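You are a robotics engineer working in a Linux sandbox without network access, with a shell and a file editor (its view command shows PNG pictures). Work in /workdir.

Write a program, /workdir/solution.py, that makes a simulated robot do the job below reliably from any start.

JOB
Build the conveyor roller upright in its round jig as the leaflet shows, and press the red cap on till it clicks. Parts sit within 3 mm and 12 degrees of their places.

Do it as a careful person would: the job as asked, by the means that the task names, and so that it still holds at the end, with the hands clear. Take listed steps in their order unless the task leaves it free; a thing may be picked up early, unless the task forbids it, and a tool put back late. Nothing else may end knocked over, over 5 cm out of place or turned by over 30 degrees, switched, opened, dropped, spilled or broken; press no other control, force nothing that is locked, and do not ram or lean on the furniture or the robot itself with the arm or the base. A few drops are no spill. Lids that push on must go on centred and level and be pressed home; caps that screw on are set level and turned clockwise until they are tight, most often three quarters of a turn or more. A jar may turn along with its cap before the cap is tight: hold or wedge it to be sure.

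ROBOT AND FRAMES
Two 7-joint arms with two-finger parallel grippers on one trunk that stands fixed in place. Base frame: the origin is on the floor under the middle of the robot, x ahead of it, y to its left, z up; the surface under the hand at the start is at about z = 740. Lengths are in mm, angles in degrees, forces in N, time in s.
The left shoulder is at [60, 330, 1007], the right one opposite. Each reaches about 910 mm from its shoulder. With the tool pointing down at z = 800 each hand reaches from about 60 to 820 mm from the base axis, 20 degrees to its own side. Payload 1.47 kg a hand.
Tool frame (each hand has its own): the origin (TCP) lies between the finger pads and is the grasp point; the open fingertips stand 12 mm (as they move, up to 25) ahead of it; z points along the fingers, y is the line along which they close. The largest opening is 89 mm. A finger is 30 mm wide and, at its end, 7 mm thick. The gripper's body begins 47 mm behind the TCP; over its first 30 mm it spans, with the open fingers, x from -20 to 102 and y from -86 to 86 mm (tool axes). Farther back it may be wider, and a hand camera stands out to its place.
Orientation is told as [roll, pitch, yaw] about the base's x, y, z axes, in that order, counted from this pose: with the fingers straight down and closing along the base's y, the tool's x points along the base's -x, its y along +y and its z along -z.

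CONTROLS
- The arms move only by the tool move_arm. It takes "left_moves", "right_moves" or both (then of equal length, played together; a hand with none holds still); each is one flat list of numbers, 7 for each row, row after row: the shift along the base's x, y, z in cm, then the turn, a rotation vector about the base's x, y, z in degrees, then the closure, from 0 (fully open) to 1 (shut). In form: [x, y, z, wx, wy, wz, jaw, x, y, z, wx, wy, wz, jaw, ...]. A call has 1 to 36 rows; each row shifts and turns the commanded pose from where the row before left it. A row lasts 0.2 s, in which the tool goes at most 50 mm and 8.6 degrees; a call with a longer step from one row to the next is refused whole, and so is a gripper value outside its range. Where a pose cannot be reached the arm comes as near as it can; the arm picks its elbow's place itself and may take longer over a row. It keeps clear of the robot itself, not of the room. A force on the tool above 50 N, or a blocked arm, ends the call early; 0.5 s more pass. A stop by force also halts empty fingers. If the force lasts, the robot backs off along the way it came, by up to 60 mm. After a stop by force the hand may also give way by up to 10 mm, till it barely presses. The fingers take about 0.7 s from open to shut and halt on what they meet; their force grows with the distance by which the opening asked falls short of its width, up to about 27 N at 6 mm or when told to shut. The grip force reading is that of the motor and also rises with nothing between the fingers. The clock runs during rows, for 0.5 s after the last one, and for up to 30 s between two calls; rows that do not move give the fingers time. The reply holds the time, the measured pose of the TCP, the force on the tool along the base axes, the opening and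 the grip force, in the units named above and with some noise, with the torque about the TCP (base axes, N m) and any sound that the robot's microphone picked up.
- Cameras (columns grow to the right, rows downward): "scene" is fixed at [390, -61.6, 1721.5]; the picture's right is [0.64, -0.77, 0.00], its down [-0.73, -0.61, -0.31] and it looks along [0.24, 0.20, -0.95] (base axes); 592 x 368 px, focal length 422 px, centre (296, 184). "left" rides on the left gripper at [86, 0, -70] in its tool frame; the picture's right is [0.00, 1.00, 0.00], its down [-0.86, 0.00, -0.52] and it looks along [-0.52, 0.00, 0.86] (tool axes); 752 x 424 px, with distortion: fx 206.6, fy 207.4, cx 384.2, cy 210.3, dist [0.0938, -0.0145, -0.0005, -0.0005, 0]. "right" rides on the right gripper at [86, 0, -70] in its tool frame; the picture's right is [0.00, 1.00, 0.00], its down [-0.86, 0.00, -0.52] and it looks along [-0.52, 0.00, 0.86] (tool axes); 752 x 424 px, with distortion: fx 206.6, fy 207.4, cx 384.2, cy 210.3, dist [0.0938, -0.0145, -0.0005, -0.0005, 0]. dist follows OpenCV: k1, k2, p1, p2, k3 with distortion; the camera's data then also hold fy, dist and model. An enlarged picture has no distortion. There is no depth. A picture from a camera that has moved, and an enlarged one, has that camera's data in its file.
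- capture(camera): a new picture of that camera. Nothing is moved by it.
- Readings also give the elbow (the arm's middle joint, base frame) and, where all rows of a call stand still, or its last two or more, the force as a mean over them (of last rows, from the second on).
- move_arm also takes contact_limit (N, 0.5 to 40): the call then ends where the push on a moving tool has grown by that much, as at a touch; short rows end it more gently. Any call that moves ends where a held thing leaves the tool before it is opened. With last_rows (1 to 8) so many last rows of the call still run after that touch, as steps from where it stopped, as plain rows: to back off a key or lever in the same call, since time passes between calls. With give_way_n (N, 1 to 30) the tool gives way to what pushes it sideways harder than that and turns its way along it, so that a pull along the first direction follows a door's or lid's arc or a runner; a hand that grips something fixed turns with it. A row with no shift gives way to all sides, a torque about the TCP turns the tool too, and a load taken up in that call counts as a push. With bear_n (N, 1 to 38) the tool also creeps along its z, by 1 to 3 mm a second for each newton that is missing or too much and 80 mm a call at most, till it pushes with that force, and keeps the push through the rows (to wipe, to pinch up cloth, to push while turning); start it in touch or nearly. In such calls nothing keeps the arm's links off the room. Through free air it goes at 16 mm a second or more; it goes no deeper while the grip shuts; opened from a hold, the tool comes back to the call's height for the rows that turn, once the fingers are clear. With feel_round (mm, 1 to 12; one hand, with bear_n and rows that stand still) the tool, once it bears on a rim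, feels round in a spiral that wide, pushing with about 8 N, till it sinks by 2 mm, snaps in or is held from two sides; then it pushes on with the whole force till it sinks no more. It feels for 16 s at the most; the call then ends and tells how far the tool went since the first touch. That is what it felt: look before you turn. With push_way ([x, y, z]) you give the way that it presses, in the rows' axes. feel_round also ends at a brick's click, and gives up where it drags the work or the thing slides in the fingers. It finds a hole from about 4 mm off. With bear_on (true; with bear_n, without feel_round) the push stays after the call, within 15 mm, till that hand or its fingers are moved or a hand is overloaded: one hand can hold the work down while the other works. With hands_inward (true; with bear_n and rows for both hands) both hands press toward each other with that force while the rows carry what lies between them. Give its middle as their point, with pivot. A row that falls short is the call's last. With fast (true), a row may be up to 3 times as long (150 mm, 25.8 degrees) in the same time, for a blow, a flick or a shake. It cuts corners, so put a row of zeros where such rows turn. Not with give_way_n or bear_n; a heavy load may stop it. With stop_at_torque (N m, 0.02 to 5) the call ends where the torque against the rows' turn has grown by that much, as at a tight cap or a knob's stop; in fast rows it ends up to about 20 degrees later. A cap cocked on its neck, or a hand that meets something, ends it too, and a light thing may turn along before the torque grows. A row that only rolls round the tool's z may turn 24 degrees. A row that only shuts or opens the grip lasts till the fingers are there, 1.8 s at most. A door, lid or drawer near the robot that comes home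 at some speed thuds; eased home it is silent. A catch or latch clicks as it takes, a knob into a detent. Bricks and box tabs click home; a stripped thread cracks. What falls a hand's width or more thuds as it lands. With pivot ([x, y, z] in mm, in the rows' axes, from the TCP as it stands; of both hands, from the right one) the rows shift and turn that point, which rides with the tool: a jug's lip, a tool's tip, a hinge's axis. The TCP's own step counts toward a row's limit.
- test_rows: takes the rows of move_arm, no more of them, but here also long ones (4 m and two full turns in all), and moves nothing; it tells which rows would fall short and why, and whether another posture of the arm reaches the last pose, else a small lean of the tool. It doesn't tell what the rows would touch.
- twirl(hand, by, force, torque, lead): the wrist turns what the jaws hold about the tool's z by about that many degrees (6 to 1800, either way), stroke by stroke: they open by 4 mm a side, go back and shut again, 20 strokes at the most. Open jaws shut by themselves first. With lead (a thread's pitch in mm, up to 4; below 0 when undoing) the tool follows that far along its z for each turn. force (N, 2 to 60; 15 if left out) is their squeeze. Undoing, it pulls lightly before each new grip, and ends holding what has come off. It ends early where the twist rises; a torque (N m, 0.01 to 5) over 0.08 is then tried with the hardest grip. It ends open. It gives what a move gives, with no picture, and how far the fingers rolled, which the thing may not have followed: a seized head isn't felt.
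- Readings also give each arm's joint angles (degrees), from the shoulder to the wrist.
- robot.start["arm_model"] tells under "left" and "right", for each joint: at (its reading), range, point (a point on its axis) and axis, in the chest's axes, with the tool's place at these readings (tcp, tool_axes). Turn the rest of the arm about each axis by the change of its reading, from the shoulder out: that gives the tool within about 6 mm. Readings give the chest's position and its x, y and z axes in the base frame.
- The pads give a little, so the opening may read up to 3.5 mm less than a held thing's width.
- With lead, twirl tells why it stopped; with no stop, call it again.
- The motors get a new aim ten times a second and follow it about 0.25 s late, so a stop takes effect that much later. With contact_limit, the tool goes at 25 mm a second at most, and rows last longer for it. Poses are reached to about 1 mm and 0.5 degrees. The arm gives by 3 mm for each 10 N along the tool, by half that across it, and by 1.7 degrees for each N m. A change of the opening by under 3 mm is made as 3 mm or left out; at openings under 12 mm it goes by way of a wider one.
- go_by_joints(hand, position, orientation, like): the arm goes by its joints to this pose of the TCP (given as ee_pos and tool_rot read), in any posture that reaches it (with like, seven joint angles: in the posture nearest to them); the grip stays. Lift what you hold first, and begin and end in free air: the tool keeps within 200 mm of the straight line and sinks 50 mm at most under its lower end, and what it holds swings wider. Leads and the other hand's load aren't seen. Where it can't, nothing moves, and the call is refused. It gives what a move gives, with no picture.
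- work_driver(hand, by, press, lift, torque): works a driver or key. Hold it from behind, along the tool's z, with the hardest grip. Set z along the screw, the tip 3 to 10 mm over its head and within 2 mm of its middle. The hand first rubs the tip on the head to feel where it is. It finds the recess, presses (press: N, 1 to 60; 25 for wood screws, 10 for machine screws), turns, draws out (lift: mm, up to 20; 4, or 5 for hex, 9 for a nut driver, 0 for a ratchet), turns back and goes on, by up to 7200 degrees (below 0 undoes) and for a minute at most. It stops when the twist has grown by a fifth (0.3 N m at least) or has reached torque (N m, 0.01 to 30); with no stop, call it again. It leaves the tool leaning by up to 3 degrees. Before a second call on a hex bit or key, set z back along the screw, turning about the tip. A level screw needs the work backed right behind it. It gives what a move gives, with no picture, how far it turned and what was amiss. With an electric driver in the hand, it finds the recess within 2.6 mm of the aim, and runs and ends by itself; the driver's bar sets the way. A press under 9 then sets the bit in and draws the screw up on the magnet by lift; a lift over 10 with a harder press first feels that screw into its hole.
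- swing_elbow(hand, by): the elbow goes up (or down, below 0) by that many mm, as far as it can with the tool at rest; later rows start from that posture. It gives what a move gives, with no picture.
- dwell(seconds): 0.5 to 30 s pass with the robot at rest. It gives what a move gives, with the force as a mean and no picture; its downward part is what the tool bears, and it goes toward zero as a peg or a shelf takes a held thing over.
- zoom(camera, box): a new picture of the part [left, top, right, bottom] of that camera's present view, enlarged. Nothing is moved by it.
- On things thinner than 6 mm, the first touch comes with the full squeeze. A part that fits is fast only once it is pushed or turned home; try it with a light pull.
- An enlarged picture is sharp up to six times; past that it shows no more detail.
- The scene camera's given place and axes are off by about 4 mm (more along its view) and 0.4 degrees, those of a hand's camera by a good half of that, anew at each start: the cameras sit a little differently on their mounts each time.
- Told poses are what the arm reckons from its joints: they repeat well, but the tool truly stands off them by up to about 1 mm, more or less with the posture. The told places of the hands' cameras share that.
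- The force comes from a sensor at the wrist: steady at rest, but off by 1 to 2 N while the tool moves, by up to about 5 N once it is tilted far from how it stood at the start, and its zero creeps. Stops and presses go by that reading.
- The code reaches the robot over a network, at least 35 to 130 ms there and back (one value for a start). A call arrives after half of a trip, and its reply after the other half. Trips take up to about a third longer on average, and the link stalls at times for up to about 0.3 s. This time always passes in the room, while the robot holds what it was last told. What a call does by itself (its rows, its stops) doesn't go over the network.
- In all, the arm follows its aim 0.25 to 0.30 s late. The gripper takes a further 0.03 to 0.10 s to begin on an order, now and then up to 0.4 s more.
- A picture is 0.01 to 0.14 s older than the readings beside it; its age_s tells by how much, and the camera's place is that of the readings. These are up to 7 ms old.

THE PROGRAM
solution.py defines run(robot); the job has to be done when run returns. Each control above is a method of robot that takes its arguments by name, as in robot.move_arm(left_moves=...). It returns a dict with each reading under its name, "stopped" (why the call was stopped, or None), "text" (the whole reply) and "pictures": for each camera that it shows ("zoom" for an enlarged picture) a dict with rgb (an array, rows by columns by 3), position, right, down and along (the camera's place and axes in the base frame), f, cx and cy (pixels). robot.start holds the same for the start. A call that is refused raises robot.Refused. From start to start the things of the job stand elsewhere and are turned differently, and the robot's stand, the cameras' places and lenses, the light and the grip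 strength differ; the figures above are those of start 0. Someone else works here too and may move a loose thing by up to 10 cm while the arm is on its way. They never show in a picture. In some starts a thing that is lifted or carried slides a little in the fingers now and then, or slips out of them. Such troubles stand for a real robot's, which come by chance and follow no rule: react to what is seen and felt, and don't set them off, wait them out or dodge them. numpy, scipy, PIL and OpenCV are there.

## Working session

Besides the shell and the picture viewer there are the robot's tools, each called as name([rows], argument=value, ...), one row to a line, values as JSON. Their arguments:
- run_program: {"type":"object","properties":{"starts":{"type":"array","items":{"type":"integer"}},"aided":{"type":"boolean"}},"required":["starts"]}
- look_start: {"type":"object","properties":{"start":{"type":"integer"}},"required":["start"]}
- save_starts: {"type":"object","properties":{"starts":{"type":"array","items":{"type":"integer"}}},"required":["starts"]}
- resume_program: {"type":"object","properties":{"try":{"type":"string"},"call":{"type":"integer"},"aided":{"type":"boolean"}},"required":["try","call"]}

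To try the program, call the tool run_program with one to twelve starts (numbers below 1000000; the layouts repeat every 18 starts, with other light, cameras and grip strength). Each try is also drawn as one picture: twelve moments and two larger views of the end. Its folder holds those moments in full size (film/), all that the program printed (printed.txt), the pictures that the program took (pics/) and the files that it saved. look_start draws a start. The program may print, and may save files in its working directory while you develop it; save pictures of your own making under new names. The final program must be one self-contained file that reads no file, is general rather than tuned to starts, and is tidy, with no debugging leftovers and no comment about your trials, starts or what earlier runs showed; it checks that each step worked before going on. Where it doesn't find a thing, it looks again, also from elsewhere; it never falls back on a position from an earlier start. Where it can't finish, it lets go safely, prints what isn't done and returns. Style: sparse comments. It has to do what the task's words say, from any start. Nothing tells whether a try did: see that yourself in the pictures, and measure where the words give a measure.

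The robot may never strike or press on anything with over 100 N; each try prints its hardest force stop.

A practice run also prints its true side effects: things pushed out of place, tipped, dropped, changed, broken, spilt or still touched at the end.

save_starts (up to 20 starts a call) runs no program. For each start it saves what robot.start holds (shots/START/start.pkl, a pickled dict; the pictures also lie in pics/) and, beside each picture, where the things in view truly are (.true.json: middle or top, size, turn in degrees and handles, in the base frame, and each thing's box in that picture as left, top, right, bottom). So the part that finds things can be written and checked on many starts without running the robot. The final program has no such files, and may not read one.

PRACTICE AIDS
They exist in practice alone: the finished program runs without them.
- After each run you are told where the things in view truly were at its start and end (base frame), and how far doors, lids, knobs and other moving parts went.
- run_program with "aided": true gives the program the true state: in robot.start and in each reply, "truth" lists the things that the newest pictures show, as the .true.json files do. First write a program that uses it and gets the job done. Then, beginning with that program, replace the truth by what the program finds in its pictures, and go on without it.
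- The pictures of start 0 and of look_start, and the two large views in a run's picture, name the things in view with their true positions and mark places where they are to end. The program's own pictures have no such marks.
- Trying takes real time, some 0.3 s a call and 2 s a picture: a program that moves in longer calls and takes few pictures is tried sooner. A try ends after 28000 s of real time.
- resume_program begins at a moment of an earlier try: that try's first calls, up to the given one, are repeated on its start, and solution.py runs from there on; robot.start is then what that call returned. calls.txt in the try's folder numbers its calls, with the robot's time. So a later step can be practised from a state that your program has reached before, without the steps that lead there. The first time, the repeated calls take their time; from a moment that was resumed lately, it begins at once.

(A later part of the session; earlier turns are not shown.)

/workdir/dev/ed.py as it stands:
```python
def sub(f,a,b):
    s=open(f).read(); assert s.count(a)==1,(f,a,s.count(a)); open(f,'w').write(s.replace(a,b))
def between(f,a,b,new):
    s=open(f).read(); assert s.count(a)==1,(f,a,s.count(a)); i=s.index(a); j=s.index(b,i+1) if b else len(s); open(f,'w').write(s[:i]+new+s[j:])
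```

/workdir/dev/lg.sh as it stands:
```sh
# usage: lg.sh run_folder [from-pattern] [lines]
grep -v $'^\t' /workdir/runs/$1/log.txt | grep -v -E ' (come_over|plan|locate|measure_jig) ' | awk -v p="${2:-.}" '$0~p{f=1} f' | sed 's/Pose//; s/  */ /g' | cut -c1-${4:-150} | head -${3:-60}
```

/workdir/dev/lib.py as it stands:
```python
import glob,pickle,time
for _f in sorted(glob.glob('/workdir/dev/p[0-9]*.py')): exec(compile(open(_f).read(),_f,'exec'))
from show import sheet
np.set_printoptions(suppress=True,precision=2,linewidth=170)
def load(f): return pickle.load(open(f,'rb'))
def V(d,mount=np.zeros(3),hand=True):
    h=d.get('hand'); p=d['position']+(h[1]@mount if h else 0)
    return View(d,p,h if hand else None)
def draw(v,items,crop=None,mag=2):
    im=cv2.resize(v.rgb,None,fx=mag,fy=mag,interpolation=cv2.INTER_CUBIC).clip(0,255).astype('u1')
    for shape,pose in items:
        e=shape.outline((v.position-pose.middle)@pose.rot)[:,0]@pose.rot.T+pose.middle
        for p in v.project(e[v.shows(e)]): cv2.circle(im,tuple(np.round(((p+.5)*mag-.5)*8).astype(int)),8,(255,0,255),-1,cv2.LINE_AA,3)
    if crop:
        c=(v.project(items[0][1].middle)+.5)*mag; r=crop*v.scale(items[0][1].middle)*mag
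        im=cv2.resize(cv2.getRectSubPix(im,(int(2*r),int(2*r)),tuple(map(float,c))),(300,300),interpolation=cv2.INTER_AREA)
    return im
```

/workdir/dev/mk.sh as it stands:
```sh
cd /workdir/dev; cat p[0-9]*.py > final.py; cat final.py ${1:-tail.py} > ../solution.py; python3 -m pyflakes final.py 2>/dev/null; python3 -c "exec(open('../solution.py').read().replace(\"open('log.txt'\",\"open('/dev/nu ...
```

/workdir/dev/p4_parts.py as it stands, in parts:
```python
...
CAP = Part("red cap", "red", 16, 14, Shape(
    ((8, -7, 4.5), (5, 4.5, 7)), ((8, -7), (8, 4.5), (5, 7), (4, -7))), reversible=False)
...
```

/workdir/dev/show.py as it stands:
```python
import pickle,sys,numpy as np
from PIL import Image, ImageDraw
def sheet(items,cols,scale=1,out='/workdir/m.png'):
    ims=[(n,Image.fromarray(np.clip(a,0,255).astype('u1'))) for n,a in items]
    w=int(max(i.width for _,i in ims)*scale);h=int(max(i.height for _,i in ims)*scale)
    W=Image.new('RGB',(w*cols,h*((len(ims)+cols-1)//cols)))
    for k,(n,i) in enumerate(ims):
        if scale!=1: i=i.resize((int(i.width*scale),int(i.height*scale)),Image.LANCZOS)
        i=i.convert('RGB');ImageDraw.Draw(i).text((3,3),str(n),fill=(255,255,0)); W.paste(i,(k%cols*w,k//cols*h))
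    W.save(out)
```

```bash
    def measure_tip(self, view, free, spread, needed):
        """Measures where the shaft's tip is and how its flats are turned. Returns whether it was seen well."""
        bench = self.bench
        shape = shaft_top(free)
        guess = Pose(np.r_[bench.tip.middle[:2], bench.boss[2] + SHAFT.height - BOTTOM_PIN], bench.tip.rot)
        tip = fit_closely([view], replace(shape, hexagons=(), prism=()), guess, [spread, spread, 0, 0, 0, 0])
        if shape.hexagons:
            turned = [Pose(tip.middle, tip.rot @ turn(UP * angle)) for angle in range(-30, 30, 3)]
            tip = max(turned, key=lambda pose: match_of([view], shape, pose, 0.2))
            tip = fit([view], shape, tip, [0.2, 0.2, 0.3, 0, 0, 2], blurs=(0.2, 0.1))
        if tip.match > needed:
            bench.tip = tip
        return tip.match > needed

    def inspect(self, part):
        """The part's pose if it is in the jig or on the shaft."""
        for aside in (0, 25):
            view = self.look_at_stack(aside)
            self.measure_jig(view)
            pose = self.bench.find_standing_shaft(view) if part is SHAFT else self.bench.find_on_shaft(view, part)
            if pose:
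                return pose
        return None

    def locate(self, arm, part, expected):
        """Finds the part from high above, near where it was seen last."""
        bench = self.bench
        arm.go(opening=FULL_OPENING, rest=2)
        view = arm.look(expected.middle, 2.6 if part is SHAFT else 3)
        if part is SHAFT:
            guesses = [expected, flipped(expected)] + shaft_guesses(view, bench.top, 1)
            pose = best_of(*(fit_lying_shaft([view], guess) for guess in guesses))
            pose = best_of(pose, *(fit_lying_shaft([view], way, (-9, 0, 9)) for way in (pose, flipped(pose))))
            pose = pose if pose.match > 0.3 else None
        else:
            pixels = [pixel for _, pixel in bench.candidates(view, part)]
            pixels.sort(key=lambda pixel: length(pixel - view.project(expected.middle)))
            pose = recognise(view, part, pixels[:4], bench.top)
        if pose is None:
            bench.mistaken.append((part, expected.middle))
            raise Setback(f"the {part.name} is not where it was seen")
        pose = bench.at_rest(view, part, pose, 6)
        bench.update(expected, part, pose)
        return pose

    def refine(self, arm, part, pose):
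        """The part's pose from close above."""
        view = arm.look(pose.middle, 2.4 if part is SHAFT else 4)
        pose = fit_lying_shaft([view], pose) if part is SHAFT else fit_part([view], part, pose, 1.5, 3)
        if pose.match < 0.65 * part.sure:
            raise Setback(f"the {part.name} is no longer under the hand")
        return self.bench.at_rest(view, part, pose, 3.5)

    def holds(self):
        arm, part, held = self.load
        return abs(arm.width - part.span(held) + 0.7) < 3

    def look_in_hand(self):
        """Measures how the part sits between the fingers. Returns the picture."""
        arm, part, held = self.load
        if not self.holds():
            raise Setback(f"the {part.name} is not between the fingers")
        point, zoom = (held.at(35), 1.3) if part is SHAFT else (held.middle, 4 if part.width > 30 else 6)
        view = arm.look(arm.pos + arm.rot @ point, zoom)
        pose = fit_held(view, part, held.carried(*view.hand[:2]))
        if pose.match < 0.55 * part.sure:
            raise Setback(f"the {part.name} sits badly between the fingers")
        self.load = arm, part, right_way_up(part, pose.inside(*view.hand[:2]))
        return view

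    # ---- picking up and putting down

    def approach(self, part, pose):
        """Brings a hand over a loose part. Returns its pose and a grip, if there is one."""
        planner = self.planner
        first = planner.plan(self.arms, part, pose) or planner.lookout(self.arms, pose.middle)
        if first is None:
            self.bench.mistaken.append((part, pose.middle))
            raise Setback(f"the {part.name} is out of reach")
        self.come_over(first.arm, first.pos, first.rot)
        pose = self.locate(first.arm, part, pose)
        grip = planner.plan(self.arms, part, pose)
        if grip and (grip.arm is not first.arm or length(grip.pos - first.pos) > 10 or length(grip.rot - first.rot) > 0.05):
            self.come_over(grip.arm, grip.pos, grip.rot)
        return pose, grip

    def pick(self, part, expected, grip, lift=HOVER):
        """Takes the part from under the hand. Returns the pose that it had."""
        bench, arm = self.bench, grip.arm
        arm.go(opening=FULL_OPENING)
        arm.go(grip.pos + HOVER * UP, grip.rot, step=30, rest=2)
        pose = self.refine(arm, part, expected)
        span = part.span(grip.holding(part, expected))
        if abs(pose.axis[2]) < 0.7:
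            spin = turn(UP * wrap(azimuth_of(pose.axis) - azimuth_of(expected.axis), 180))
            grip.pos, grip.rot = expected.middle + spin @ (grip.pos - expected.middle), spin @ grip.rot
        grip.pos = grip.pos + pose.middle - expected.middle
        grip.pos = grip.pos + max(0, SKIM - self.planner.floor_gap(arm, grip.pos, grip.rot, span - 1.5)) * UP
        if part is SHAFT and not bench.posts and pose.middle[2] > bench.top + 14:
            bench.posts = [[*pose.at(h)[:2], 13, pose.middle[2] + 1] for h in (-37.5, 32.5)]
        arm.go(opening=grip.opening)
        arm.settle(grip.pos + HOVER * UP, grip.rot, 0.8)
        self.reach_down(grip, part, span)
        held = replace(grip, pos=arm.pos, rot=arm.rot).holding(part, pose)
        bench.update(expected)
        self.load = arm, part, held
        arm.move(opening=0, rest=2)
        if not self.holds():
            raise Setback(f"the fingers missed the {part.name}")
        arm.go(arm.aim + lift * UP, step=12, rest=2)
        return pose

    def reach_down(self, grip, part, span):
        """Lowers the open fingers round the part, as far as the surface under it lets them."""
        arm, bench = grip.arm, self.bench
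        gap, gap_shut = (self.planner.floor_gap(arm, grip.pos, grip.rot, w) for w in (grip.opening, span - 1.5))
        beyond = gap + 3 if gap_shut < 4 else 0
        if not (self.feel_down(arm, HOVER - 6, 4) and self.feel_down(arm, 6 + beyond, 1, 3)):
            touched = arm.pos[2] - (grip.pos[2] - gap)
            if touched > gap + 3:
                raise Setback(f"the fingers met something beside the {part.name}")
            if beyond and abs(touched) < 3 and bench.off_board(grip.pos) < -25:
                bench.set_top(bench.top + touched / 2)
            arm.go(arm.aim + (gap - gap_shut + 1) * UP)
        arm.go(rest=2)

    def let_go(self, opening):
        arm, self.load = self.load[0], None
        arm.go(opening=opening, rest=1)

    def put_aside(self):
        arm, part, held = self.load
        way = self.planner.way_down(arm, self.arms, part, held)
        self.carry(way.pos + 35 * UP, way.rot, way.pos)
        if self.feel_down(arm, 25, 3):
            self.feel_down(arm, 12, 1)
        self.let_go(way.opening)
        pose = held.carried(arm.pos, arm.rot)
        standing = abs(pose.axis[2]) > 0.7
        pose.middle[2] = self.bench.top + (part.height if standing else part.width) / 2
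        pose.rot = pose.rot if standing else lying(azimuth_of(pose.axis))
        self.bench.update(None, part, pose)
        self.rise(arm)
        return pose

    def make_room(self, part, pose):
        """Moves the nearest loose neighbour of a part that no hand can get at."""
        for kind, other in sorted(self.bench.loose, key=lambda entry: length(entry[1].middle - pose.middle))[1:]:
            if length(other.middle - pose.middle) < 130 and self.planner.plan(self.arms, kind, other):
                return self.shift_aside(kind, other)
        raise Setback(f"no hand can get at the {part.name}")

    def shift_aside(self, part, pose):
        pose, grip = self.approach(part, pose)
        if grip is None:
            raise Setback(f"no hand can get at the {part.name}")
        self.pick(part, pose, grip)
        self.put_aside()

    def fetch(self, part):
        """Ends with the part held so that it can go into the stack, after setting it down elsewhere if need be."""
        poses = [pose for kind, pose in self.bench.loose if kind is part]
        if not poses:
            raise Setback(f"the {part.name} is not in sight")
        pose = min(poses, key=lambda p: length(p.middle - self.bench.boss) + 400 * self.bench.doubts(part, p))
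        for _ in range(4):
            pose, grip = self.approach(part, pose)
            if grip is None:
                self.make_room(part, pose)
                continue
            way = None if propped(part, self.pick(part, pose, grip)) else self.way_on()
            if way:
                return way
            pose = self.put_aside()
        raise Setback(f"the {part.name} cannot be held the right way")

    def take_off(self, part, pose):
        """Lifts a part that is stuck on the shaft off it."""
        grip = self.planner.confirmed(self.planner.grips(self.arms, part, pose))
        if grip is None:
            raise Setback(f"no hand can get at the {part.name} on the shaft")
        self.come_over(grip.arm, grip.pos, grip.rot)
        self.pick(part, pose, grip, self.bench.tip.middle[2] + 10 - pose.at(-part.height / 2)[2])
        way = self.way_on()
        if way is None:
            raise Setback(f"the {part.name} is held the wrong way")
        return way

    def way_on(self):
        arm, part, held = self.load
        if next(self.planner.ways_on(arm, part, held), None) is None:
            return None
        self.look_in_hand()
        return self.planner.confirmed(self.planner.ways_on(*self.load))

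    def clear_the_way(self):
        """Moves the parts that the stack would later bar the way to."""
        for part, pose in list(self.bench.loose):
            if part is not SHAFT and length((pose.middle - self.bench.boss)[:2]) < 200:
                grips = self.planner.grips(self.arms, part, pose, built=ORDER)
                if not grips or grips[0].cost > 130:
                    self.shift_aside(part, pose)

    # ---- building

    def stand_shaft(self, way):
        bench, arm = self.bench, way.arm
        ahead = unit(way.rot[:, 2] * [1, 1, 0])
        inward = np.cross(UP, ahead) * np.sign(np.cross(UP, ahead) @ (arm.kinematics.shoulder - way.pos) + 1e-6)
        self.carry(way.pos + (BOTTOM_PIN + 25) * UP - 55 * ahead + 45 * inward, way.rot, way.pos)
        self.measure_jig(arm.look(bench.boss, 4))
        for offset in ((0, 0), (2.2, 0), (-2.2, 0), (4.4, 0), (-4.4, 0), (0, 2.2), (0, -2.2)):
            self.look_in_hand()
            held = self.load[2]
            rot = turn_between(way.rot @ held.axis, UP) @ way.rot
            aim = bench.boss + offset[0] * ahead + offset[1] * inward
            arm.settle(aim + 12 * UP - rot @ held.at(-SHAFT.height / 2), rot)
            self.feel_down(arm, 12 + BOTTOM_PIN + 4, 1.4)
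            if self.foot_height() < bench.boss[2] - 9:
                bench.tip = Pose(bench.boss + (SHAFT.height - BOTTOM_PIN) * UP)
                self.let_go(way.opening + 10)
                arm.go(arm.aim - 45 * ahead, step=15)
                return
            arm.go(arm.aim + 8 * UP, rest=2)
        raise Setback("the shaft does not go into the jig")

    def foot_height(self):
        arm, part, held = self.load
        return held.carried(arm.pos, arm.rot).at(-part.height / 2)[2]

    def line_up(self, rot):
        """Brings the held part's bore right over the shaft's tip. Returns the tool axes."""
        arm, part, held = self.load
        tip = self.bench.tip
        rot = turn_between(rot @ held.axis, UP) @ rot
        if part.six_sided:
            rot = turn(UP * wrap(azimuth_of(tip.rot[:, 0]) - azimuth_of(rot @ held.rot[:, 0]), 60)) @ rot
        arm.settle(tip.middle + 6 * UP - rot @ held.at(-part.height / 2), rot, 0.4)
        return rot

    def thread(self, way):
        bench = self.bench
        arm, part, held = self.load
        ahead = unit(way.rot[:, 2] * [1, 1, 0])
        lowest = (way.pos + way.rot @ held.middle)[2] - part.height / 2
        behind = way.pos + (bench.tip.middle[2] + 10 - lowest) * UP - (part.width / 2 + 16) * ahead
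        self.carry(behind, way.rot, way.pos)
        for _ in range(3):
            self.look_in_hand()
            if not 30 < upright_lean(self.load[2].axis) < 97:
                raise Setback(f"the {part.name} has swivelled between the fingers")
            if not self.measure_tip(arm.look(bench.tip.at(-15), 6), bench.tip.middle[2] - bench.seat, 1.5, 0.2):
                raise Setback("the shaft's tip is not where it was")
            rot = self.line_up(way.rot)
            if part.six_sided and abs(upright_lean(self.load[2].axis) - LEAN) < 4:
                self.measure_tip(self.look_in_hand(), bench.tip.middle[2] - bench.seat, 0.6, 0.45)
                self.line_up(rot)
            if self.slide_down(lowest):
                self.let_go(way.opening)
                arm.go(arm.aim + 1.5 * UP - (part.width / 2 + 32) * ahead, step=15)
                return
            arm.go(arm.aim + (bench.tip.middle[2] + 10 - self.foot_height()) * UP, step=6)
            arm.go(arm.aim - (part.width / 2 + 16) * ahead, rest=2)
        raise Setback(f"the {part.name} does not go down the shaft")

    def slide_down(self, lowest):
        """Lowers the held part along the shaft. Returns whether it got far enough to be let go."""
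        (arm, part, _), bench = self.load, self.bench
        tip = bench.tip.middle[2]
        end = lowest - (2 if lowest < bench.seat + 1 else 0)
        enough = tip - (TOP_PIN + 5 if part.six_sided else 3 if part is CAP else 9)
        for twist in (15, -30, 45, 0) if part.six_sided else (0,):
            for z, step in ((tip - TOP_PIN - 5, 1.4), (lowest + 4, 4), (end, 1)):
                z, foot = max(z, end), self.foot_height()
                if z < foot - 0.3:
                    if not arm.move(arm.aim + bench.on_shaft(z) - bench.on_shaft(foot), step=step, contact_limit=5):
                        break
            if not self.holds():
                raise Setback(f"the {part.name} left the fingers")
            if self.foot_height() < max(enough, lowest + 3):
                return True
            if not twist or self.foot_height() > tip - 15:
                break
            axis, third = bench.on_shaft(arm.aim[2]), turn(UP * twist / 3)
            arm.go(arm.aim + 4 * UP)
            for _ in range(3):
                arm.go(axis + third @ (arm.aim - axis), third @ arm.aim_rot)
        return False

    def press_cap(self, cap):
        """Presses on the cap with the shut fingers, harder and harder, till it clicks."""
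        bench, planner = self.bench, self.planner
        top = bench.on_shaft(cap.at(CAP.height / 2)[2])
        options = []
        for arm in self.arms:
            for lean in (12, 20, 30, 40, 50):
                for azimuth in range(-90, 91, 15):
                    rot = leaning(azimuth, lean)
                    pos = top - rot @ finger_corner(0)
                    options.append(Reach(arm, pos, rot, 0, planner.strain(arm, pos, rot) + 2 * lean + 30 * arm.parked))
        way = planner.confirmed(options)
        if way is None:
            raise Setback("no hand can get at the cap's top")
        arm = way.arm
        self.come_over(arm, way.pos, way.rot)
        arm.go(opening=0, rest=1)
        arm.settle(way.pos + 8 * UP)
        self.feel_down(arm, 16, 1, 3)
        arm.clicked = False
        for force in (14, 26, 38):
            arm.press_down(force)
            if arm.clicked or arm.stopped:
                break
        arm.shift(25 * UP, step=5)

    def add(self, part, again):
        bench = self.bench
        pose = self.inspect(part) if again else None
        if pose is None or bench.stuck(part, pose):
            way = self.take_off(part, pose) if pose else self.fetch(part)
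            self.stand_shaft(way) if part is SHAFT else self.thread(way)
            pose = self.inspect(part)
        if pose is None or bench.stuck(part, pose):
            raise Setback(f"the {part.name} is not in its place")
        if part is CAP:
            self.press_cap(pose)
            if self.inspect(part) is None:
                raise Setback("the cap came off")
        bench.count_in(part)

    def free_hands(self):
        if self.load:
            arm, part, _ = self.load
            if self.holds():
                self.put_aside()
            else:
                self.let_go(max(part.width, arm.width) + 14)
        for arm in self.arms:
            if not arm.parked:
                self.rise(arm)

    def persist(self, step, tries):
        """Tries a step till it works. After a setback the hands are freed and the bench is looked over."""
        for attempt in range(tries):
            try:
                if attempt:
                    self.free_hands()
                    if self.bench.jig:
                        self.survey()
                return step(attempt > 0)
            except (Setback, self.robot.Refused) as trouble:
                print(f"Setback: {trouble}.")
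        raise GiveUp

    def build(self):
        self.persist(lambda again: self.get_ready(), 3)
        try:
            self.persist(lambda again: self.clear_the_way(), 3)
        except GiveUp:
            self.persist(lambda again: self.free_hands(), 3)
        for part in ORDER:
            self.persist(lambda again: self.add(part, again), 10)

    def withdraw(self):
        for step in (self.free_hands, *(lambda arm=arm: self.park(arm) for arm in self.arms)):
            try:
                step()
            except (Setback, self.robot.Refused) as trouble:
                print(f"Setback: {trouble}.")


def run(robot):
    job = Job(robot)
    try:
        job.build()
    except GiveUp:
        print("Not done: " + ", ".join(part.name for part in ORDER[len(job.bench.built):]) + ".")
    job.withdraw()
E
python3 - <<'E'
from ed import *
sub('p5_bench.py','    def stack_mask','''    def find_standing_shaft(self, view):
        turned = [Pose(self.boss + (SHAFT.height / 2 - BOTTOM_PIN) * UP, turn(UP * angle)) for angle in range(0, 60, 15)]
        swings = [[*np.cross(np.radians(axis), 70 * UP), *axis] for axis in np.eye(3)[:2]]
        pose = best_fit([view], SHAFT.shape, turned, swings + [[0, 0, 1, 0, 0, 0], [0, 0, 0, 0, 0, 6]])
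        found = pose.match > 0.28
        self.tip = Pose(pose.at(SHAFT.height / 2), turn(UP * azimuth_of(pose.rot[:, 0]))) if found else None
        return pose if found else None

    def find_on_shaft(self, view, part):
        shape = replace(part.shape, hexagons=())
        places = [Pose(self.on_shaft(z + part.height / 2), self.tip.rot) for z in np.arange(self.seat, self.tip.middle[2] + 2)]
        guesses = sorted(places, key=lambda pose: -match_of([view], shape, pose, 1.0))[:9:4] + places[:1]
        spread = [0.7, 0.7, 1.2, 1, 1, 6 if shape.teeth else 0]
        pose = best_of(*(fit_closely([view], shape, guess, spread) for guess in guesses))
        astray = length(pose.middle - self.on_shaft(pose.middle[2]))
        if pose.match < 0.55 * part.sure or astray > 5 or pose.at(-part.height / 2)[2] < self.seat - 4:
            return None
        return pose if colour_share(view, part, pose) > 0.35 else None

    def stuck(self, part, pose):
        return part is not SHAFT and pose.at(-part.height / 2)[2] > self.seat + (7 if part is CAP else 4)

    def at_rest(self, view, part, pose, within):
        """The pose, set level and onto the board or table if it is nearly so."""
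        if part.reversible and pose.axis[2] < 0:
            pose = flipped(pose)
        if part is SHAFT or propped(part, pose):
            return pose
        standing = abs(pose.axis[2]) > 0.7
        z = self.floor(pose.middle) + (part.height if standing else part.width) / 2
        if abs(pose.middle[2] - z) > within:
            return pose
        level = turn_between(pose.axis, unit(pose.axis * ([0, 0, 1] if standing else [1, 1, 0]))) @ pose.rot
        guess = Pose(view.onto(view.project(pose.middle), z), level)
        return Pose(fit([view], part.shape, guess, [0.5, 0.5, 0, 0, 0, 0], blurs=(0.3, 0.1)).middle, level, pose.match)

    def stack_mask''')
sub('tail.py',"'come_over'):","'come_over', 'approach', 'take_off', 'make_room', 'shift_aside'):")
sub('tail.py',"_wrap(Job, 'reach_down', lambda j: f'top {j.bench.top:.1f}', False)\n","")
sub('tail.py',"if name != 'zoom' and (r['stopped'] or odd","if name != 'zoom' and (r['stopped'] and 'as much as was asked' not in r['stopped'] or odd")
sub('tail.py',"'recover', ","'free_hands', ")
sub('tail.py',"lean {tilt_of(-x.rot[:,2]):.0f}","lean {np.degrees(np.arctan2(x.rot[2,0],-x.rot[2,2])):.0f}")
E
sh mk.sh; grep -n 'STACK\|CORNER_RISE' p*.py
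cat > t12.py <<'E'
from lib import *
import re
# inspect: part present / absent; in-hand shaft
for run in ('016_start0','016_start2'):
    vs=load(f'../runs/{run}/views.pkl'); L=open(f'../runs/{run}/log.txt').read().split('\n')
    b=Bench(); b.top=746.3; stage=-1; seen=set()
    for i,l in enumerate(L):
        if re.search(r'\d  add ',l): stage+=1
        m=re.search(r'measure_jig ->  Pose\((\[.*?\]).* v(\d+)',l)
        if m and 'inspect ->' in L[i+1] and stage not in seen:
            seen.add(stage); v=V(vs[int(m[2])]); b.jig=Pose(np.array(eval(m[1]))); b.jig.middle[2]=766.8
            b.built=list(ORDER[:stage]); out=[]
            if stage==0: print('shaft',b.find_standing_shaft(v).match)
            for st in (stage,stage+1):
                if 0<st<9:
                    b.built=list(ORDER[:st]); part=ORDER[st]
                    p=b.find_on_shaft(v,part); soft=replace(part,sure=0.01)
                    cs=colour_share; import builtins
                    log=[]; globals()['colour_share']=lambda *a:(log.append(cs(*a)),1)[1]
                    q=b.find_on_shaft(v,soft); globals()['colour_share']=cs
                    out.append(f"{part.name[:6]} {bool(p)} "+(f"m {q.match:.2f} dz {q.middle[2]-part.height/2-b.seat:.1f} col {log[0]:.2f}" if q else '-'))
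            print(stage,' | absent: '.join(out))
E
python3 t12.py
```

```text
shaft 0.5005726551243307Traceback (most recent call last):
  File "/workdir/dev/t12.py", line 21, in <module>
    out.append(f"{part.name[:6]} {bool(p)} "+(f"m {q.match:.2f} dz {q.middle[2]-part.height/2-b.seat:.1f} col {log[0]:.2f}" if q else '-'))
                                                                                                               ~~~^^^
IndexError: list index out of range
```

```bash
cd /workdir/dev; sed -i "s/globals()\['colour_share'\]/lib.colour_share/g; s/^import re/import re,lib/" t12.py; python3 t12.py
```

```text
shaft 0.5005726551243307
0 black  False m 0.09 dz -2.0 col 0.87
1 black  True m 0.47 dz -1.0 col 0.91 | absent: white  False m 0.17 dz 113.5 col 0.25
2 white  True m 0.71 dz 1.9 col 0.43 | absent: black  False m 0.02 dz 66.2 col 0.03
3 black  True m 0.49 dz -1.0 col 0.92 | absent: blue s False m 0.19 dz -1.8 col 0.00
4 blue s True m 0.71 dz 1.8 col 0.87 | absent: black  False m 0.02 dz 30.5 col 0.03
5 black  True m 0.51 dz -1.0 col 0.92 | absent: orange False m 0.05 dz -1.7 col 0.00
6 orange True m 0.49 dz -1.1 col 0.96 | absent: yellow False m 0.27 dz -2.6 col 0.00
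7 yellow True m 0.63 dz -0.1 col 0.88 | absent: red ca False -
8 red ca True m 0.69 dz 2.0 col 1.00
shaft 0.5172909025064476
0 black  False m 0.10 dz -1.7 col 0.86
1 black  True m 0.43 dz -0.2 col 0.92 | absent: white  False m 0.12 dz 5.3 col 0.00
2 white  True m 0.72 dz 2.0 col 0.46 | absent: black  False m 0.04 dz 72.2 col 0.04
3 black  True m 0.47 dz -1.0 col 0.92 | absent: blue s False m 0.21 dz -2.4 col 0.00
4 blue s True m 0.66 dz -0.2 col 0.85 | absent: black  False m 0.05 dz 37.2 col 0.03
5 black  True m 0.47 dz -0.9 col 0.93 | absent: orange False m 0.08 dz 41.2 col 0.01
6 orange True m 0.46 dz -0.9 col 0.93 | absent: yellow False m 0.27 dz -1.3 col 0.00
7 yellow True m 0.61 dz 0.2 col 0.89 | absent: red ca False -
8 red ca True m 0.67 dz 1.8 col 1.00
```

```bash
cd /workdir/dev; python3 - <<'E'
from ed import *
sub('p5_bench.py','pose) > 0.35 else None','pose) > 0.22 else None')
sub('p5_bench.py','self.seat + (7 if part is CAP else 4)','self.seat + 7')
E
sh mk.sh
```

```text
(no output)
```

run_program(starts=[1,3,4,6], aided=true)

```text
start 1: the program ran to its end; ended at 723 s after 358 calls; force stops 0; side effects: none; picture: runs/017_start1/film.png
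truly, at the start (base frame, mm): round roller jig middle [639.0, -45.0, 766.0], turned 152.0 degrees; six-sided roller shaft middle [550.0, -11.0, 767.0], turned -91.0 degrees; black conveyor wheel middle [550.0, 131.0, 753.0], turned -56.0 degrees; long white spacer middle [669.0, 67.0, 764.0], turned -69.0 degrees; black conveyor wheel middle [754.0, -117.0, 753.0], turned 164.0 degrees; short blue spacer middle [462.0, -164.0, 751.0], turned 98.0 degrees; black conveyor wheel middle [583.0, 238.0, 753.0], turned 104.0 degrees; orange drive gear middle [573.0, -178.0, 754.0], turned 97.0 degrees; yellow bearing bush middle [469.0, -238.0, 751.0], turned -107.0 degrees; red retaining cap middle [477.0, 49.0, 753.0], turned 65.0 degrees; roller kit board middle [625.0, -10.0, 754.0], turned -90.0 degrees
truly, at the end (base frame, mm): round roller jig middle [639.0, -45.0, 766.0], turned 152.0 degrees; six-sided roller shaft middle [662.0, 179.0, 753.0], turned -43.0 degrees; black conveyor wheel middle [550.0, 131.0, 753.0], turned -56.0 degrees; long white spacer middle [669.0, 67.0, 764.0], turned -69.0 degrees; black conveyor wheel middle [754.0, -117.0, 753.0], turned 164.0 degrees; short blue spacer middle [462.0, -164.0, 751.0], turned 98.0 degrees; black conveyor wheel middle [583.0, 238.0, 753.0], turned 104.0 degrees; orange drive gear middle [573.0, -178.0, 754.0], turned 97.0 degrees; yellow bearing bush middle [469.0, -238.0, 751.0], turned -107.0 degrees; red retaining cap middle [477.0, 49.0, 753.0], turned 65.0 degrees; plate cassette middle [90.0, 610.0, 979.0], turned -90.0 degrees
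Setback: the shaft does not go into the jig.
Setback: the fingers met something beside the shaft.
Setback: the fingers met something beside the shaft.
Setback: the fingers met something beside the shaft.
Setback: the fingers met something beside the shaft.
Setback: the fingers met something beside the shaft.
Setback: the fingers met something beside the shaft.
Setback: the fingers missed the shaft.
Setback: the fingers met something beside the shaft.
Setback: the fingers met something beside the shaft.
Not done: shaft, black wheel, white spacer, black wheel, blue spacer, black wheel, orange gear, yellow bush, red cap.

start 3: the program ran to its end; ended at 690 s after 366 calls; force stops 0; side effects: roller shaft on the floor; picture: runs/017_start3/film.png
truly, at the start (base frame, mm): round roller jig middle [698.0, 46.0, 766.0], turned -179.0 degrees; six-sided roller shaft middle [600.0, -11.0, 767.0], turned -94.0 degrees; black conveyor wheel middle [654.0, 166.0, 753.0], turned 178.0 degrees; long white spacer middle [701.0, -33.0, 764.0], turned 54.0 degrees; black conveyor wheel middle [564.0, 247.0, 753.0], turned -144.0 degrees; short blue spacer middle [792.0, -255.0, 757.0], turned 101.0 degrees; black conveyor wheel middle [687.0, 290.0, 753.0], turned 142.0 degrees; orange drive gear middle [570.0, -207.0, 754.0], turned -12.0 degrees; yellow bearing bush middle [577.0, -309.0, 753.0], turned 37.0 degrees; red retaining cap middle [781.0, -130.0, 753.0], turned 57.0 degrees
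truly, at the end (base frame, mm): round roller jig middle [698.0, 46.0, 766.0], turned -179.0 degrees; six-sided roller shaft middle [649.0, -189.0, 7.0], turned 30.0 degrees; black conveyor wheel middle [654.0, 166.0, 753.0], turned 178.0 degrees; long white spacer middle [701.0, -33.0, 764.0], turned 54.0 degrees; black conveyor wheel middle [564.0, 247.0, 753.0], turned -144.0 degrees; short blue spacer middle [792.0, -255.0, 757.0], turned 101.0 degrees; black conveyor wheel middle [687.0, 290.0, 753.0], turned 142.0 degrees; orange drive gear middle [570.0, -207.0, 754.0], turned -12.0 degrees; yellow bearing bush middle [577.0, -309.0, 753.0], turned 37.0 degrees; red retaining cap middle [781.0, -130.0, 753.0], turned 57.0 degrees; roller kit board middle [675.0, -10.0, 754.0], turned -90.0 degrees
Setback: the shaft does not go into the jig.
Setback: the fingers met something beside the shaft.
Setback: the fingers met something beside the shaft.
Setback: the fingers met something beside the shaft.
Setback: the shaft does not go into the jig.
Setback: the shaft is not in its place.
Setback: the shaft is not in sight.
~~~~~^^^^^^^^^^^^^^^^^^
  File "solution.py", line 1146, in straight_plan
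    onward = min((way.cost for way in self.ways_on(arm, part, grip.holding(part, pose))), default=np.inf)
  File "solution.py", line 1146, in <genexpr>
    onward = min((way.cost for way in self.ways_on(arm, part, grip.holding(part, pose))), default=np.inf)
                                      ~~~~~~~~~~~~^^^^^^^^^^^^^^^^^^^^^^^^^^^^^^^^^^^^^
  File "solution.py", line 1125, in ways_on
    travel = bench.tip.middle[2] - bench.seat
             ^^^^^^^^^^^^^^^^
AttributeError: 'NoneType' object has no attribute 'middle'

start 4: the program ran to its end; ended at 709 s after 357 calls; force stops 0; side effects: none; picture: runs/017_start4/film.png
truly, at the start (base frame, mm): round roller jig middle [649.0, -244.0, 766.0], turned -118.0 degrees; six-sided roller shaft middle [650.0, 39.0, 767.0], turned -35.0 degrees; black conveyor wheel middle [579.0, 78.0, 753.0], turned -10.0 degrees; long white spacer middle [795.0, -255.0, 764.0], turned 76.0 degrees; black conveyor wheel middle [740.0, 222.0, 753.0], turned -56.0 degrees; short blue spacer middle [598.0, -20.0, 757.0], turned -30.0 degrees; black conveyor wheel middle [567.0, 198.0, 751.0], turned 160.0 degrees; orange drive gear middle [599.0, -120.0, 754.0], turned 80.0 degrees; yellow bearing bush middle [842.0, -195.0, 753.0], turned -17.0 degrees; red retaining cap middle [718.0, 71.0, 753.0], turned 30.0 degrees; roller kit board middle [725.0, 40.0, 754.0], turned -90.0 degrees
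truly, at the end (base frame, mm): round roller jig middle [649.0, -244.0, 766.0], turned -118.0 degrees; six-sided roller shaft middle [660.0, -253.0, 792.0], turned 88.0 degrees; black conveyor wheel middle [579.0, 78.0, 753.0], turned -10.0 degrees; long white spacer middle [795.0, -255.0, 764.0], turned 76.0 degrees; black conveyor wheel middle [740.0, 222.0, 753.0], turned -56.0 degrees; short blue spacer middle [598.0, -20.0, 757.0], turned -30.0 degrees; black conveyor wheel middle [567.0, 198.0, 751.0], turned 160.0 degrees; orange drive gear middle [599.0, -120.0, 754.0], turned 80.0 degrees; yellow bearing bush middle [842.0, -195.0, 753.0], turned -17.0 degrees; red retaining cap middle [718.0, 71.0, 753.0], turned 30.0 degrees
Setback: the shaft does not go into the jig.
Setback: the fingers met something beside the shaft.
Setback: the fingers met something beside the shaft.
Setback: the fingers met something beside the shaft.
Setback: the fingers met something beside the shaft.
Setback: the fingers met something beside the shaft.
Setback: the shaft is not in its place.
Setback: the shaft is not in sight.
Setback: the shaft is not in sight.
Setback: the fingers met something beside the shaft.
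Not done: shaft, black wheel, white spacer, black wheel, blue spacer, black wheel, orange gear, yellow bush, red cap.

start 6: the program ran to its end; ended at 759 s after 371 calls; force stops 0; side effects: none; picture: runs/017_start6/film.png
truly, at the start (base frame, mm): round roller jig middle [664.0, 53.0, 766.0], turned -66.0 degrees; six-sided roller shaft middle [550.0, -11.0, 767.0], turned -100.0 degrees; black conveyor wheel middle [673.0, 177.0, 753.0], turned -7.0 degrees; long white spacer middle [718.0, -93.0, 764.0], turned 88.0 degrees; black conveyor wheel middle [550.0, 259.0, 753.0], turned 7.0 degrees; short blue spacer middle [639.0, -179.0, 757.0], turned 113.0 degrees; black conveyor wheel middle [493.0, -44.0, 753.0], turned -140.0 degrees; orange drive gear middle [478.0, -228.0, 754.0], turned 116.0 degrees; yellow bearing bush middle [495.0, -168.0, 753.0], turned 83.0 degrees; red retaining cap middle [577.0, -223.0, 753.0], turned 162.0 degrees; roller kit board middle [625.0, -10.0, 754.0], turned -90.0 degrees
truly, at the end (base frame, mm): round roller jig middle [664.0, 53.0, 766.0], turned -66.0 degrees; six-sided roller shaft middle [619.0, -104.0, 753.0], turned -100.0 degrees; black conveyor wheel middle [673.0, 177.0, 753.0], turned -7.0 degrees; long white spacer middle [718.0, -93.0, 764.0], turned 88.0 degrees; black conveyor wheel middle [550.0, 259.0, 753.0], turned 7.0 degrees; short blue spacer middle [639.0, -179.0, 757.0], turned 113.0 degrees; black conveyor wheel middle [493.0, -44.0, 753.0], turned -140.0 degrees; orange drive gear middle [478.0, -228.0, 754.0], turned 116.0 degrees; yellow bearing bush middle [495.0, -168.0, 753.0], turned 83.0 degrees; red retaining cap middle [577.0, -223.0, 753.0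], turned 162.0 degrees
Setback: the left arm was stopped: stopped (left hand): the arm was blocked; the commanded pose is now the measured one.
Setback: the shaft does not go into the jig.
Setback: the fingers met something beside the shaft.
Setback: the fingers met something beside the shaft.
Setback: the fingers met something beside the shaft.
Setback: the fingers met something beside the shaft.
Setback: the fingers met something beside the shaft.
Setback: the fingers met something beside the shaft.
Setback: the fingers met something beside the shaft.
Setback: the fingers met something beside the shaft.
Setback: the fingers met something beside the shaft.
Not done: shaft, black wheel, white spacer, black wheel, blue spacer, black wheel, orange gear, yellow bush, red cap.
```

```bash
cd /workdir/dev; sh lg.sh 017_start1 "add shaft" 34 140; grep -B4 -A1 blocked ../runs/017_start6/log.txt | head -8 | cut -c1-170
cat > t13.py <<'E'
from lib import *
import sys
vs=load('../runs/017_start1/views.pkl')
for k,d in enumerate(vs[:14]):
    t=[x for x in d['truth'] or [] if 'shaft' in x['name']]
    if k>6: print(k,d['hand'][0],d['hand'][2],t)
E
python3 t13.py | cut -c1-330
```

```text
 53.1 70 add shaft False
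 53.1 70 approach shaft ([548.1, -14.7, 758.2] tilt 90.5@89 spin 1.0 m 0.37)
 84.7 97 approach -> [([549.6, -5.9, 768.8] tilt 88.6@-90 spin 47.0 m 0.64), Reach(left [550.0, -9.0, 783.0] az 270 lean -22 cost 66)] 
 84.7 97 pick shaft ([549.6, -5.9, 768.8] tilt 88.6@-90 spin 47.0 m 0.64) Reach(left [550.0, -9.0, 783.0] az 270 lean -22 cost 66)
 87.2 100 refine -> ([549.1, -9.4, 766.0] tilt 88.9@-90 spin 36.9 m 0.68) 
 100.0 111 pick -> ([549.1, -9.4, 766.0] tilt 88.9@-90 spin 36.9 m 0.68) 
 100.0 112 look_in_hand -> view9 held [1.4, -0.1, 15.2] lean 66.9 roll -0.0 m 0.48 w 11.5
 100.0 112 way_on -> Reach(left [627.0, -37.0, 847.0] az 330 lean 67 cost 4) 
 100.0 112 stand_shaft Reach(left [627.0, -37.0, 847.0] az 330 lean 67 cost 4)
 105.0 120 look_in_hand -> view11 held [3.7, -0.0, 14.2] lean 68.2 roll 0.0 m 0.52 w 11.5
 112.8 130 look_in_hand -> view12 held [3.8, -0.0, 14.1] lean 68.2 roll 0.0 m 0.43 w 11.5
 122.0 140 look_in_hand -> view13 held [3.8, -0.0, 14.2] lean 68.2 roll 0.0 m 0.43 w 11.5
 132.3 152 look_in_hand -> view14 held [3.8, -0.0, 14.2] lean 68.2 roll 0.0 m 0.45 w 11.5
 139.4 162 look_in_hand -> view15 held [3.8, -0.1, 14.4] lean 68.2 roll 0.0 m 0.44 w 11.5
 150.1 174 look_in_hand -> view16 held [3.8, -0.1, 14.2] lean 68.2 roll 0.0 m 0.45 w 11.5
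 158.3 183 look_in_hand -> view17 held [3.7, -0.0, 14.4] lean 68.2 roll 0.0 m 0.44 w 11.5
 163.8 189 stand_shaft !! Setback('the shaft does not go into the jig')
 163.8 189 add !! Setback('the shaft does not go into the jig')
 163.8 189 free_hands
 163.8 189 put_aside
 163.8 189 way_down -> Reach(left [669.0, 176.0, 771.0] az 50 lean -22 cost 66) 
 179.6 207 put_aside -> ([667.0, 173.8, 746.5] tilt 90.0@50 spin 0.0 m 0.44) 
 179.6 207 survey
 190.6 231 take_stock -> board [473.3, -361.4] [777.8, 340.4] 740.8
 190.6 231 add shaft True
 211.4 246 approach shaft ([667.2, 175.1, 752.9] tilt 88.2@-130 spin 14.1 m 0.42)
 228.2 264 approach -> [([662.2, 170.1, 755.8] tilt 90.5@50 spin 44.8 m 0.65), Reach(left [664.0, 173.0, 771.0] az 50 lean -22 cost 73)] 
 228.2 264 pick shaft ([662.2, 170.1, 755.8] tilt 90.5@50 spin 44.8 m 0.65) Reach(left [664.0, 173.0, 771.0] az 50 lean -22 cost 73)
 230.8 267 refine -> ([667.3, 175.3, 752.8] tilt 92.0@50 spin 41.5 m 0.69) 
 238.4 273 pick !! Setback('the fingers met something beside the shaft')
 238.4 273 add !! Setback('the fingers met something beside the shaft')
 238.4 273 free_hands
 241.2 276 survey
 249.9 296 take_stock -> board [473.5, -359.9] [778.4, 338.9] 740.8
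   4.2    3     #3 left [440.8, 262.3, 1072.8] F [0.2, 0.0, -0.1] w 88.8 stopped (left hand): the arm was blocked; the commanded pose is now th the left upper arm leant o
   4.2    3  free_hands
7 [548.  -11.8 918.7] 88.8 [{'name': 'six-sided roller shaft', 'centre': [550.0, -11.0, 767.0], 'size': [18.0, 18.0, 165.0], 'yaw': -91.0, 'tilt': 90, 'foot_top_z': [758.0, 776.0]}]
8 [549.5  -9.3 833.4] 88.8 [{'name': 'six-sided roller shaft', 'centre': [550.0, -11.0, 767.0], 'size': [18.0, 18.0, 165.0], 'yaw': -91.0, 'tilt': 90, 'foot_top_z': [758.0, 776.0]}]
9 [549.3 -12.6 830.5] 11.5 [{'name': 'six-sided roller shaft', 'centre': [550.0, -10.0, 817.0], 'size': [18.0, 18.0, 165.0], 'yaw': -5.0, 'tilt': 90, 'foot_top_z': [808.0, 826.0]}]
10 [601.8  29.8 893.5] 11.5 [{'name': 'six-sided roller shaft', 'centre': [614.0, 22.0, 892.0], 'size': [18.0, 18.0, 165.0], 'yaw': -30.0, 'tilt': 1, 'foot_top_z': [809.0, 974.0]}]
11 [601.8  29.8 893.5] 11.5 [{'name': 'six-sided roller shaft', 'centre': [614.0, 22.0, 892.0], 'size': [18.0, 18.0, 165.0], 'yaw': -30.0, 'tilt': 1, 'foot_top_z': [809.0, 974.0]}]
12 [627.8 -40.3 878.3] 11.5 [{'name': 'six-sided roller shaft', 'centre': [640.0, -47.0, 877.0], 'size': [18.0, 18.0, 165.0], 'yaw': -30.0, 'tilt': 0, 'foot_top_z': [795.0, 960.0]}]
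13 [629.3 -41.2 878.9] 11.5 [{'name': 'six-sided roller shaft', 'centre': [642.0, -48.0, 878.0], 'size': [18.0, 18.0, 165.0], 'yaw': -30.0, 'tilt': 0, 'foot_top_z': [795.0, 960.0]}]
```

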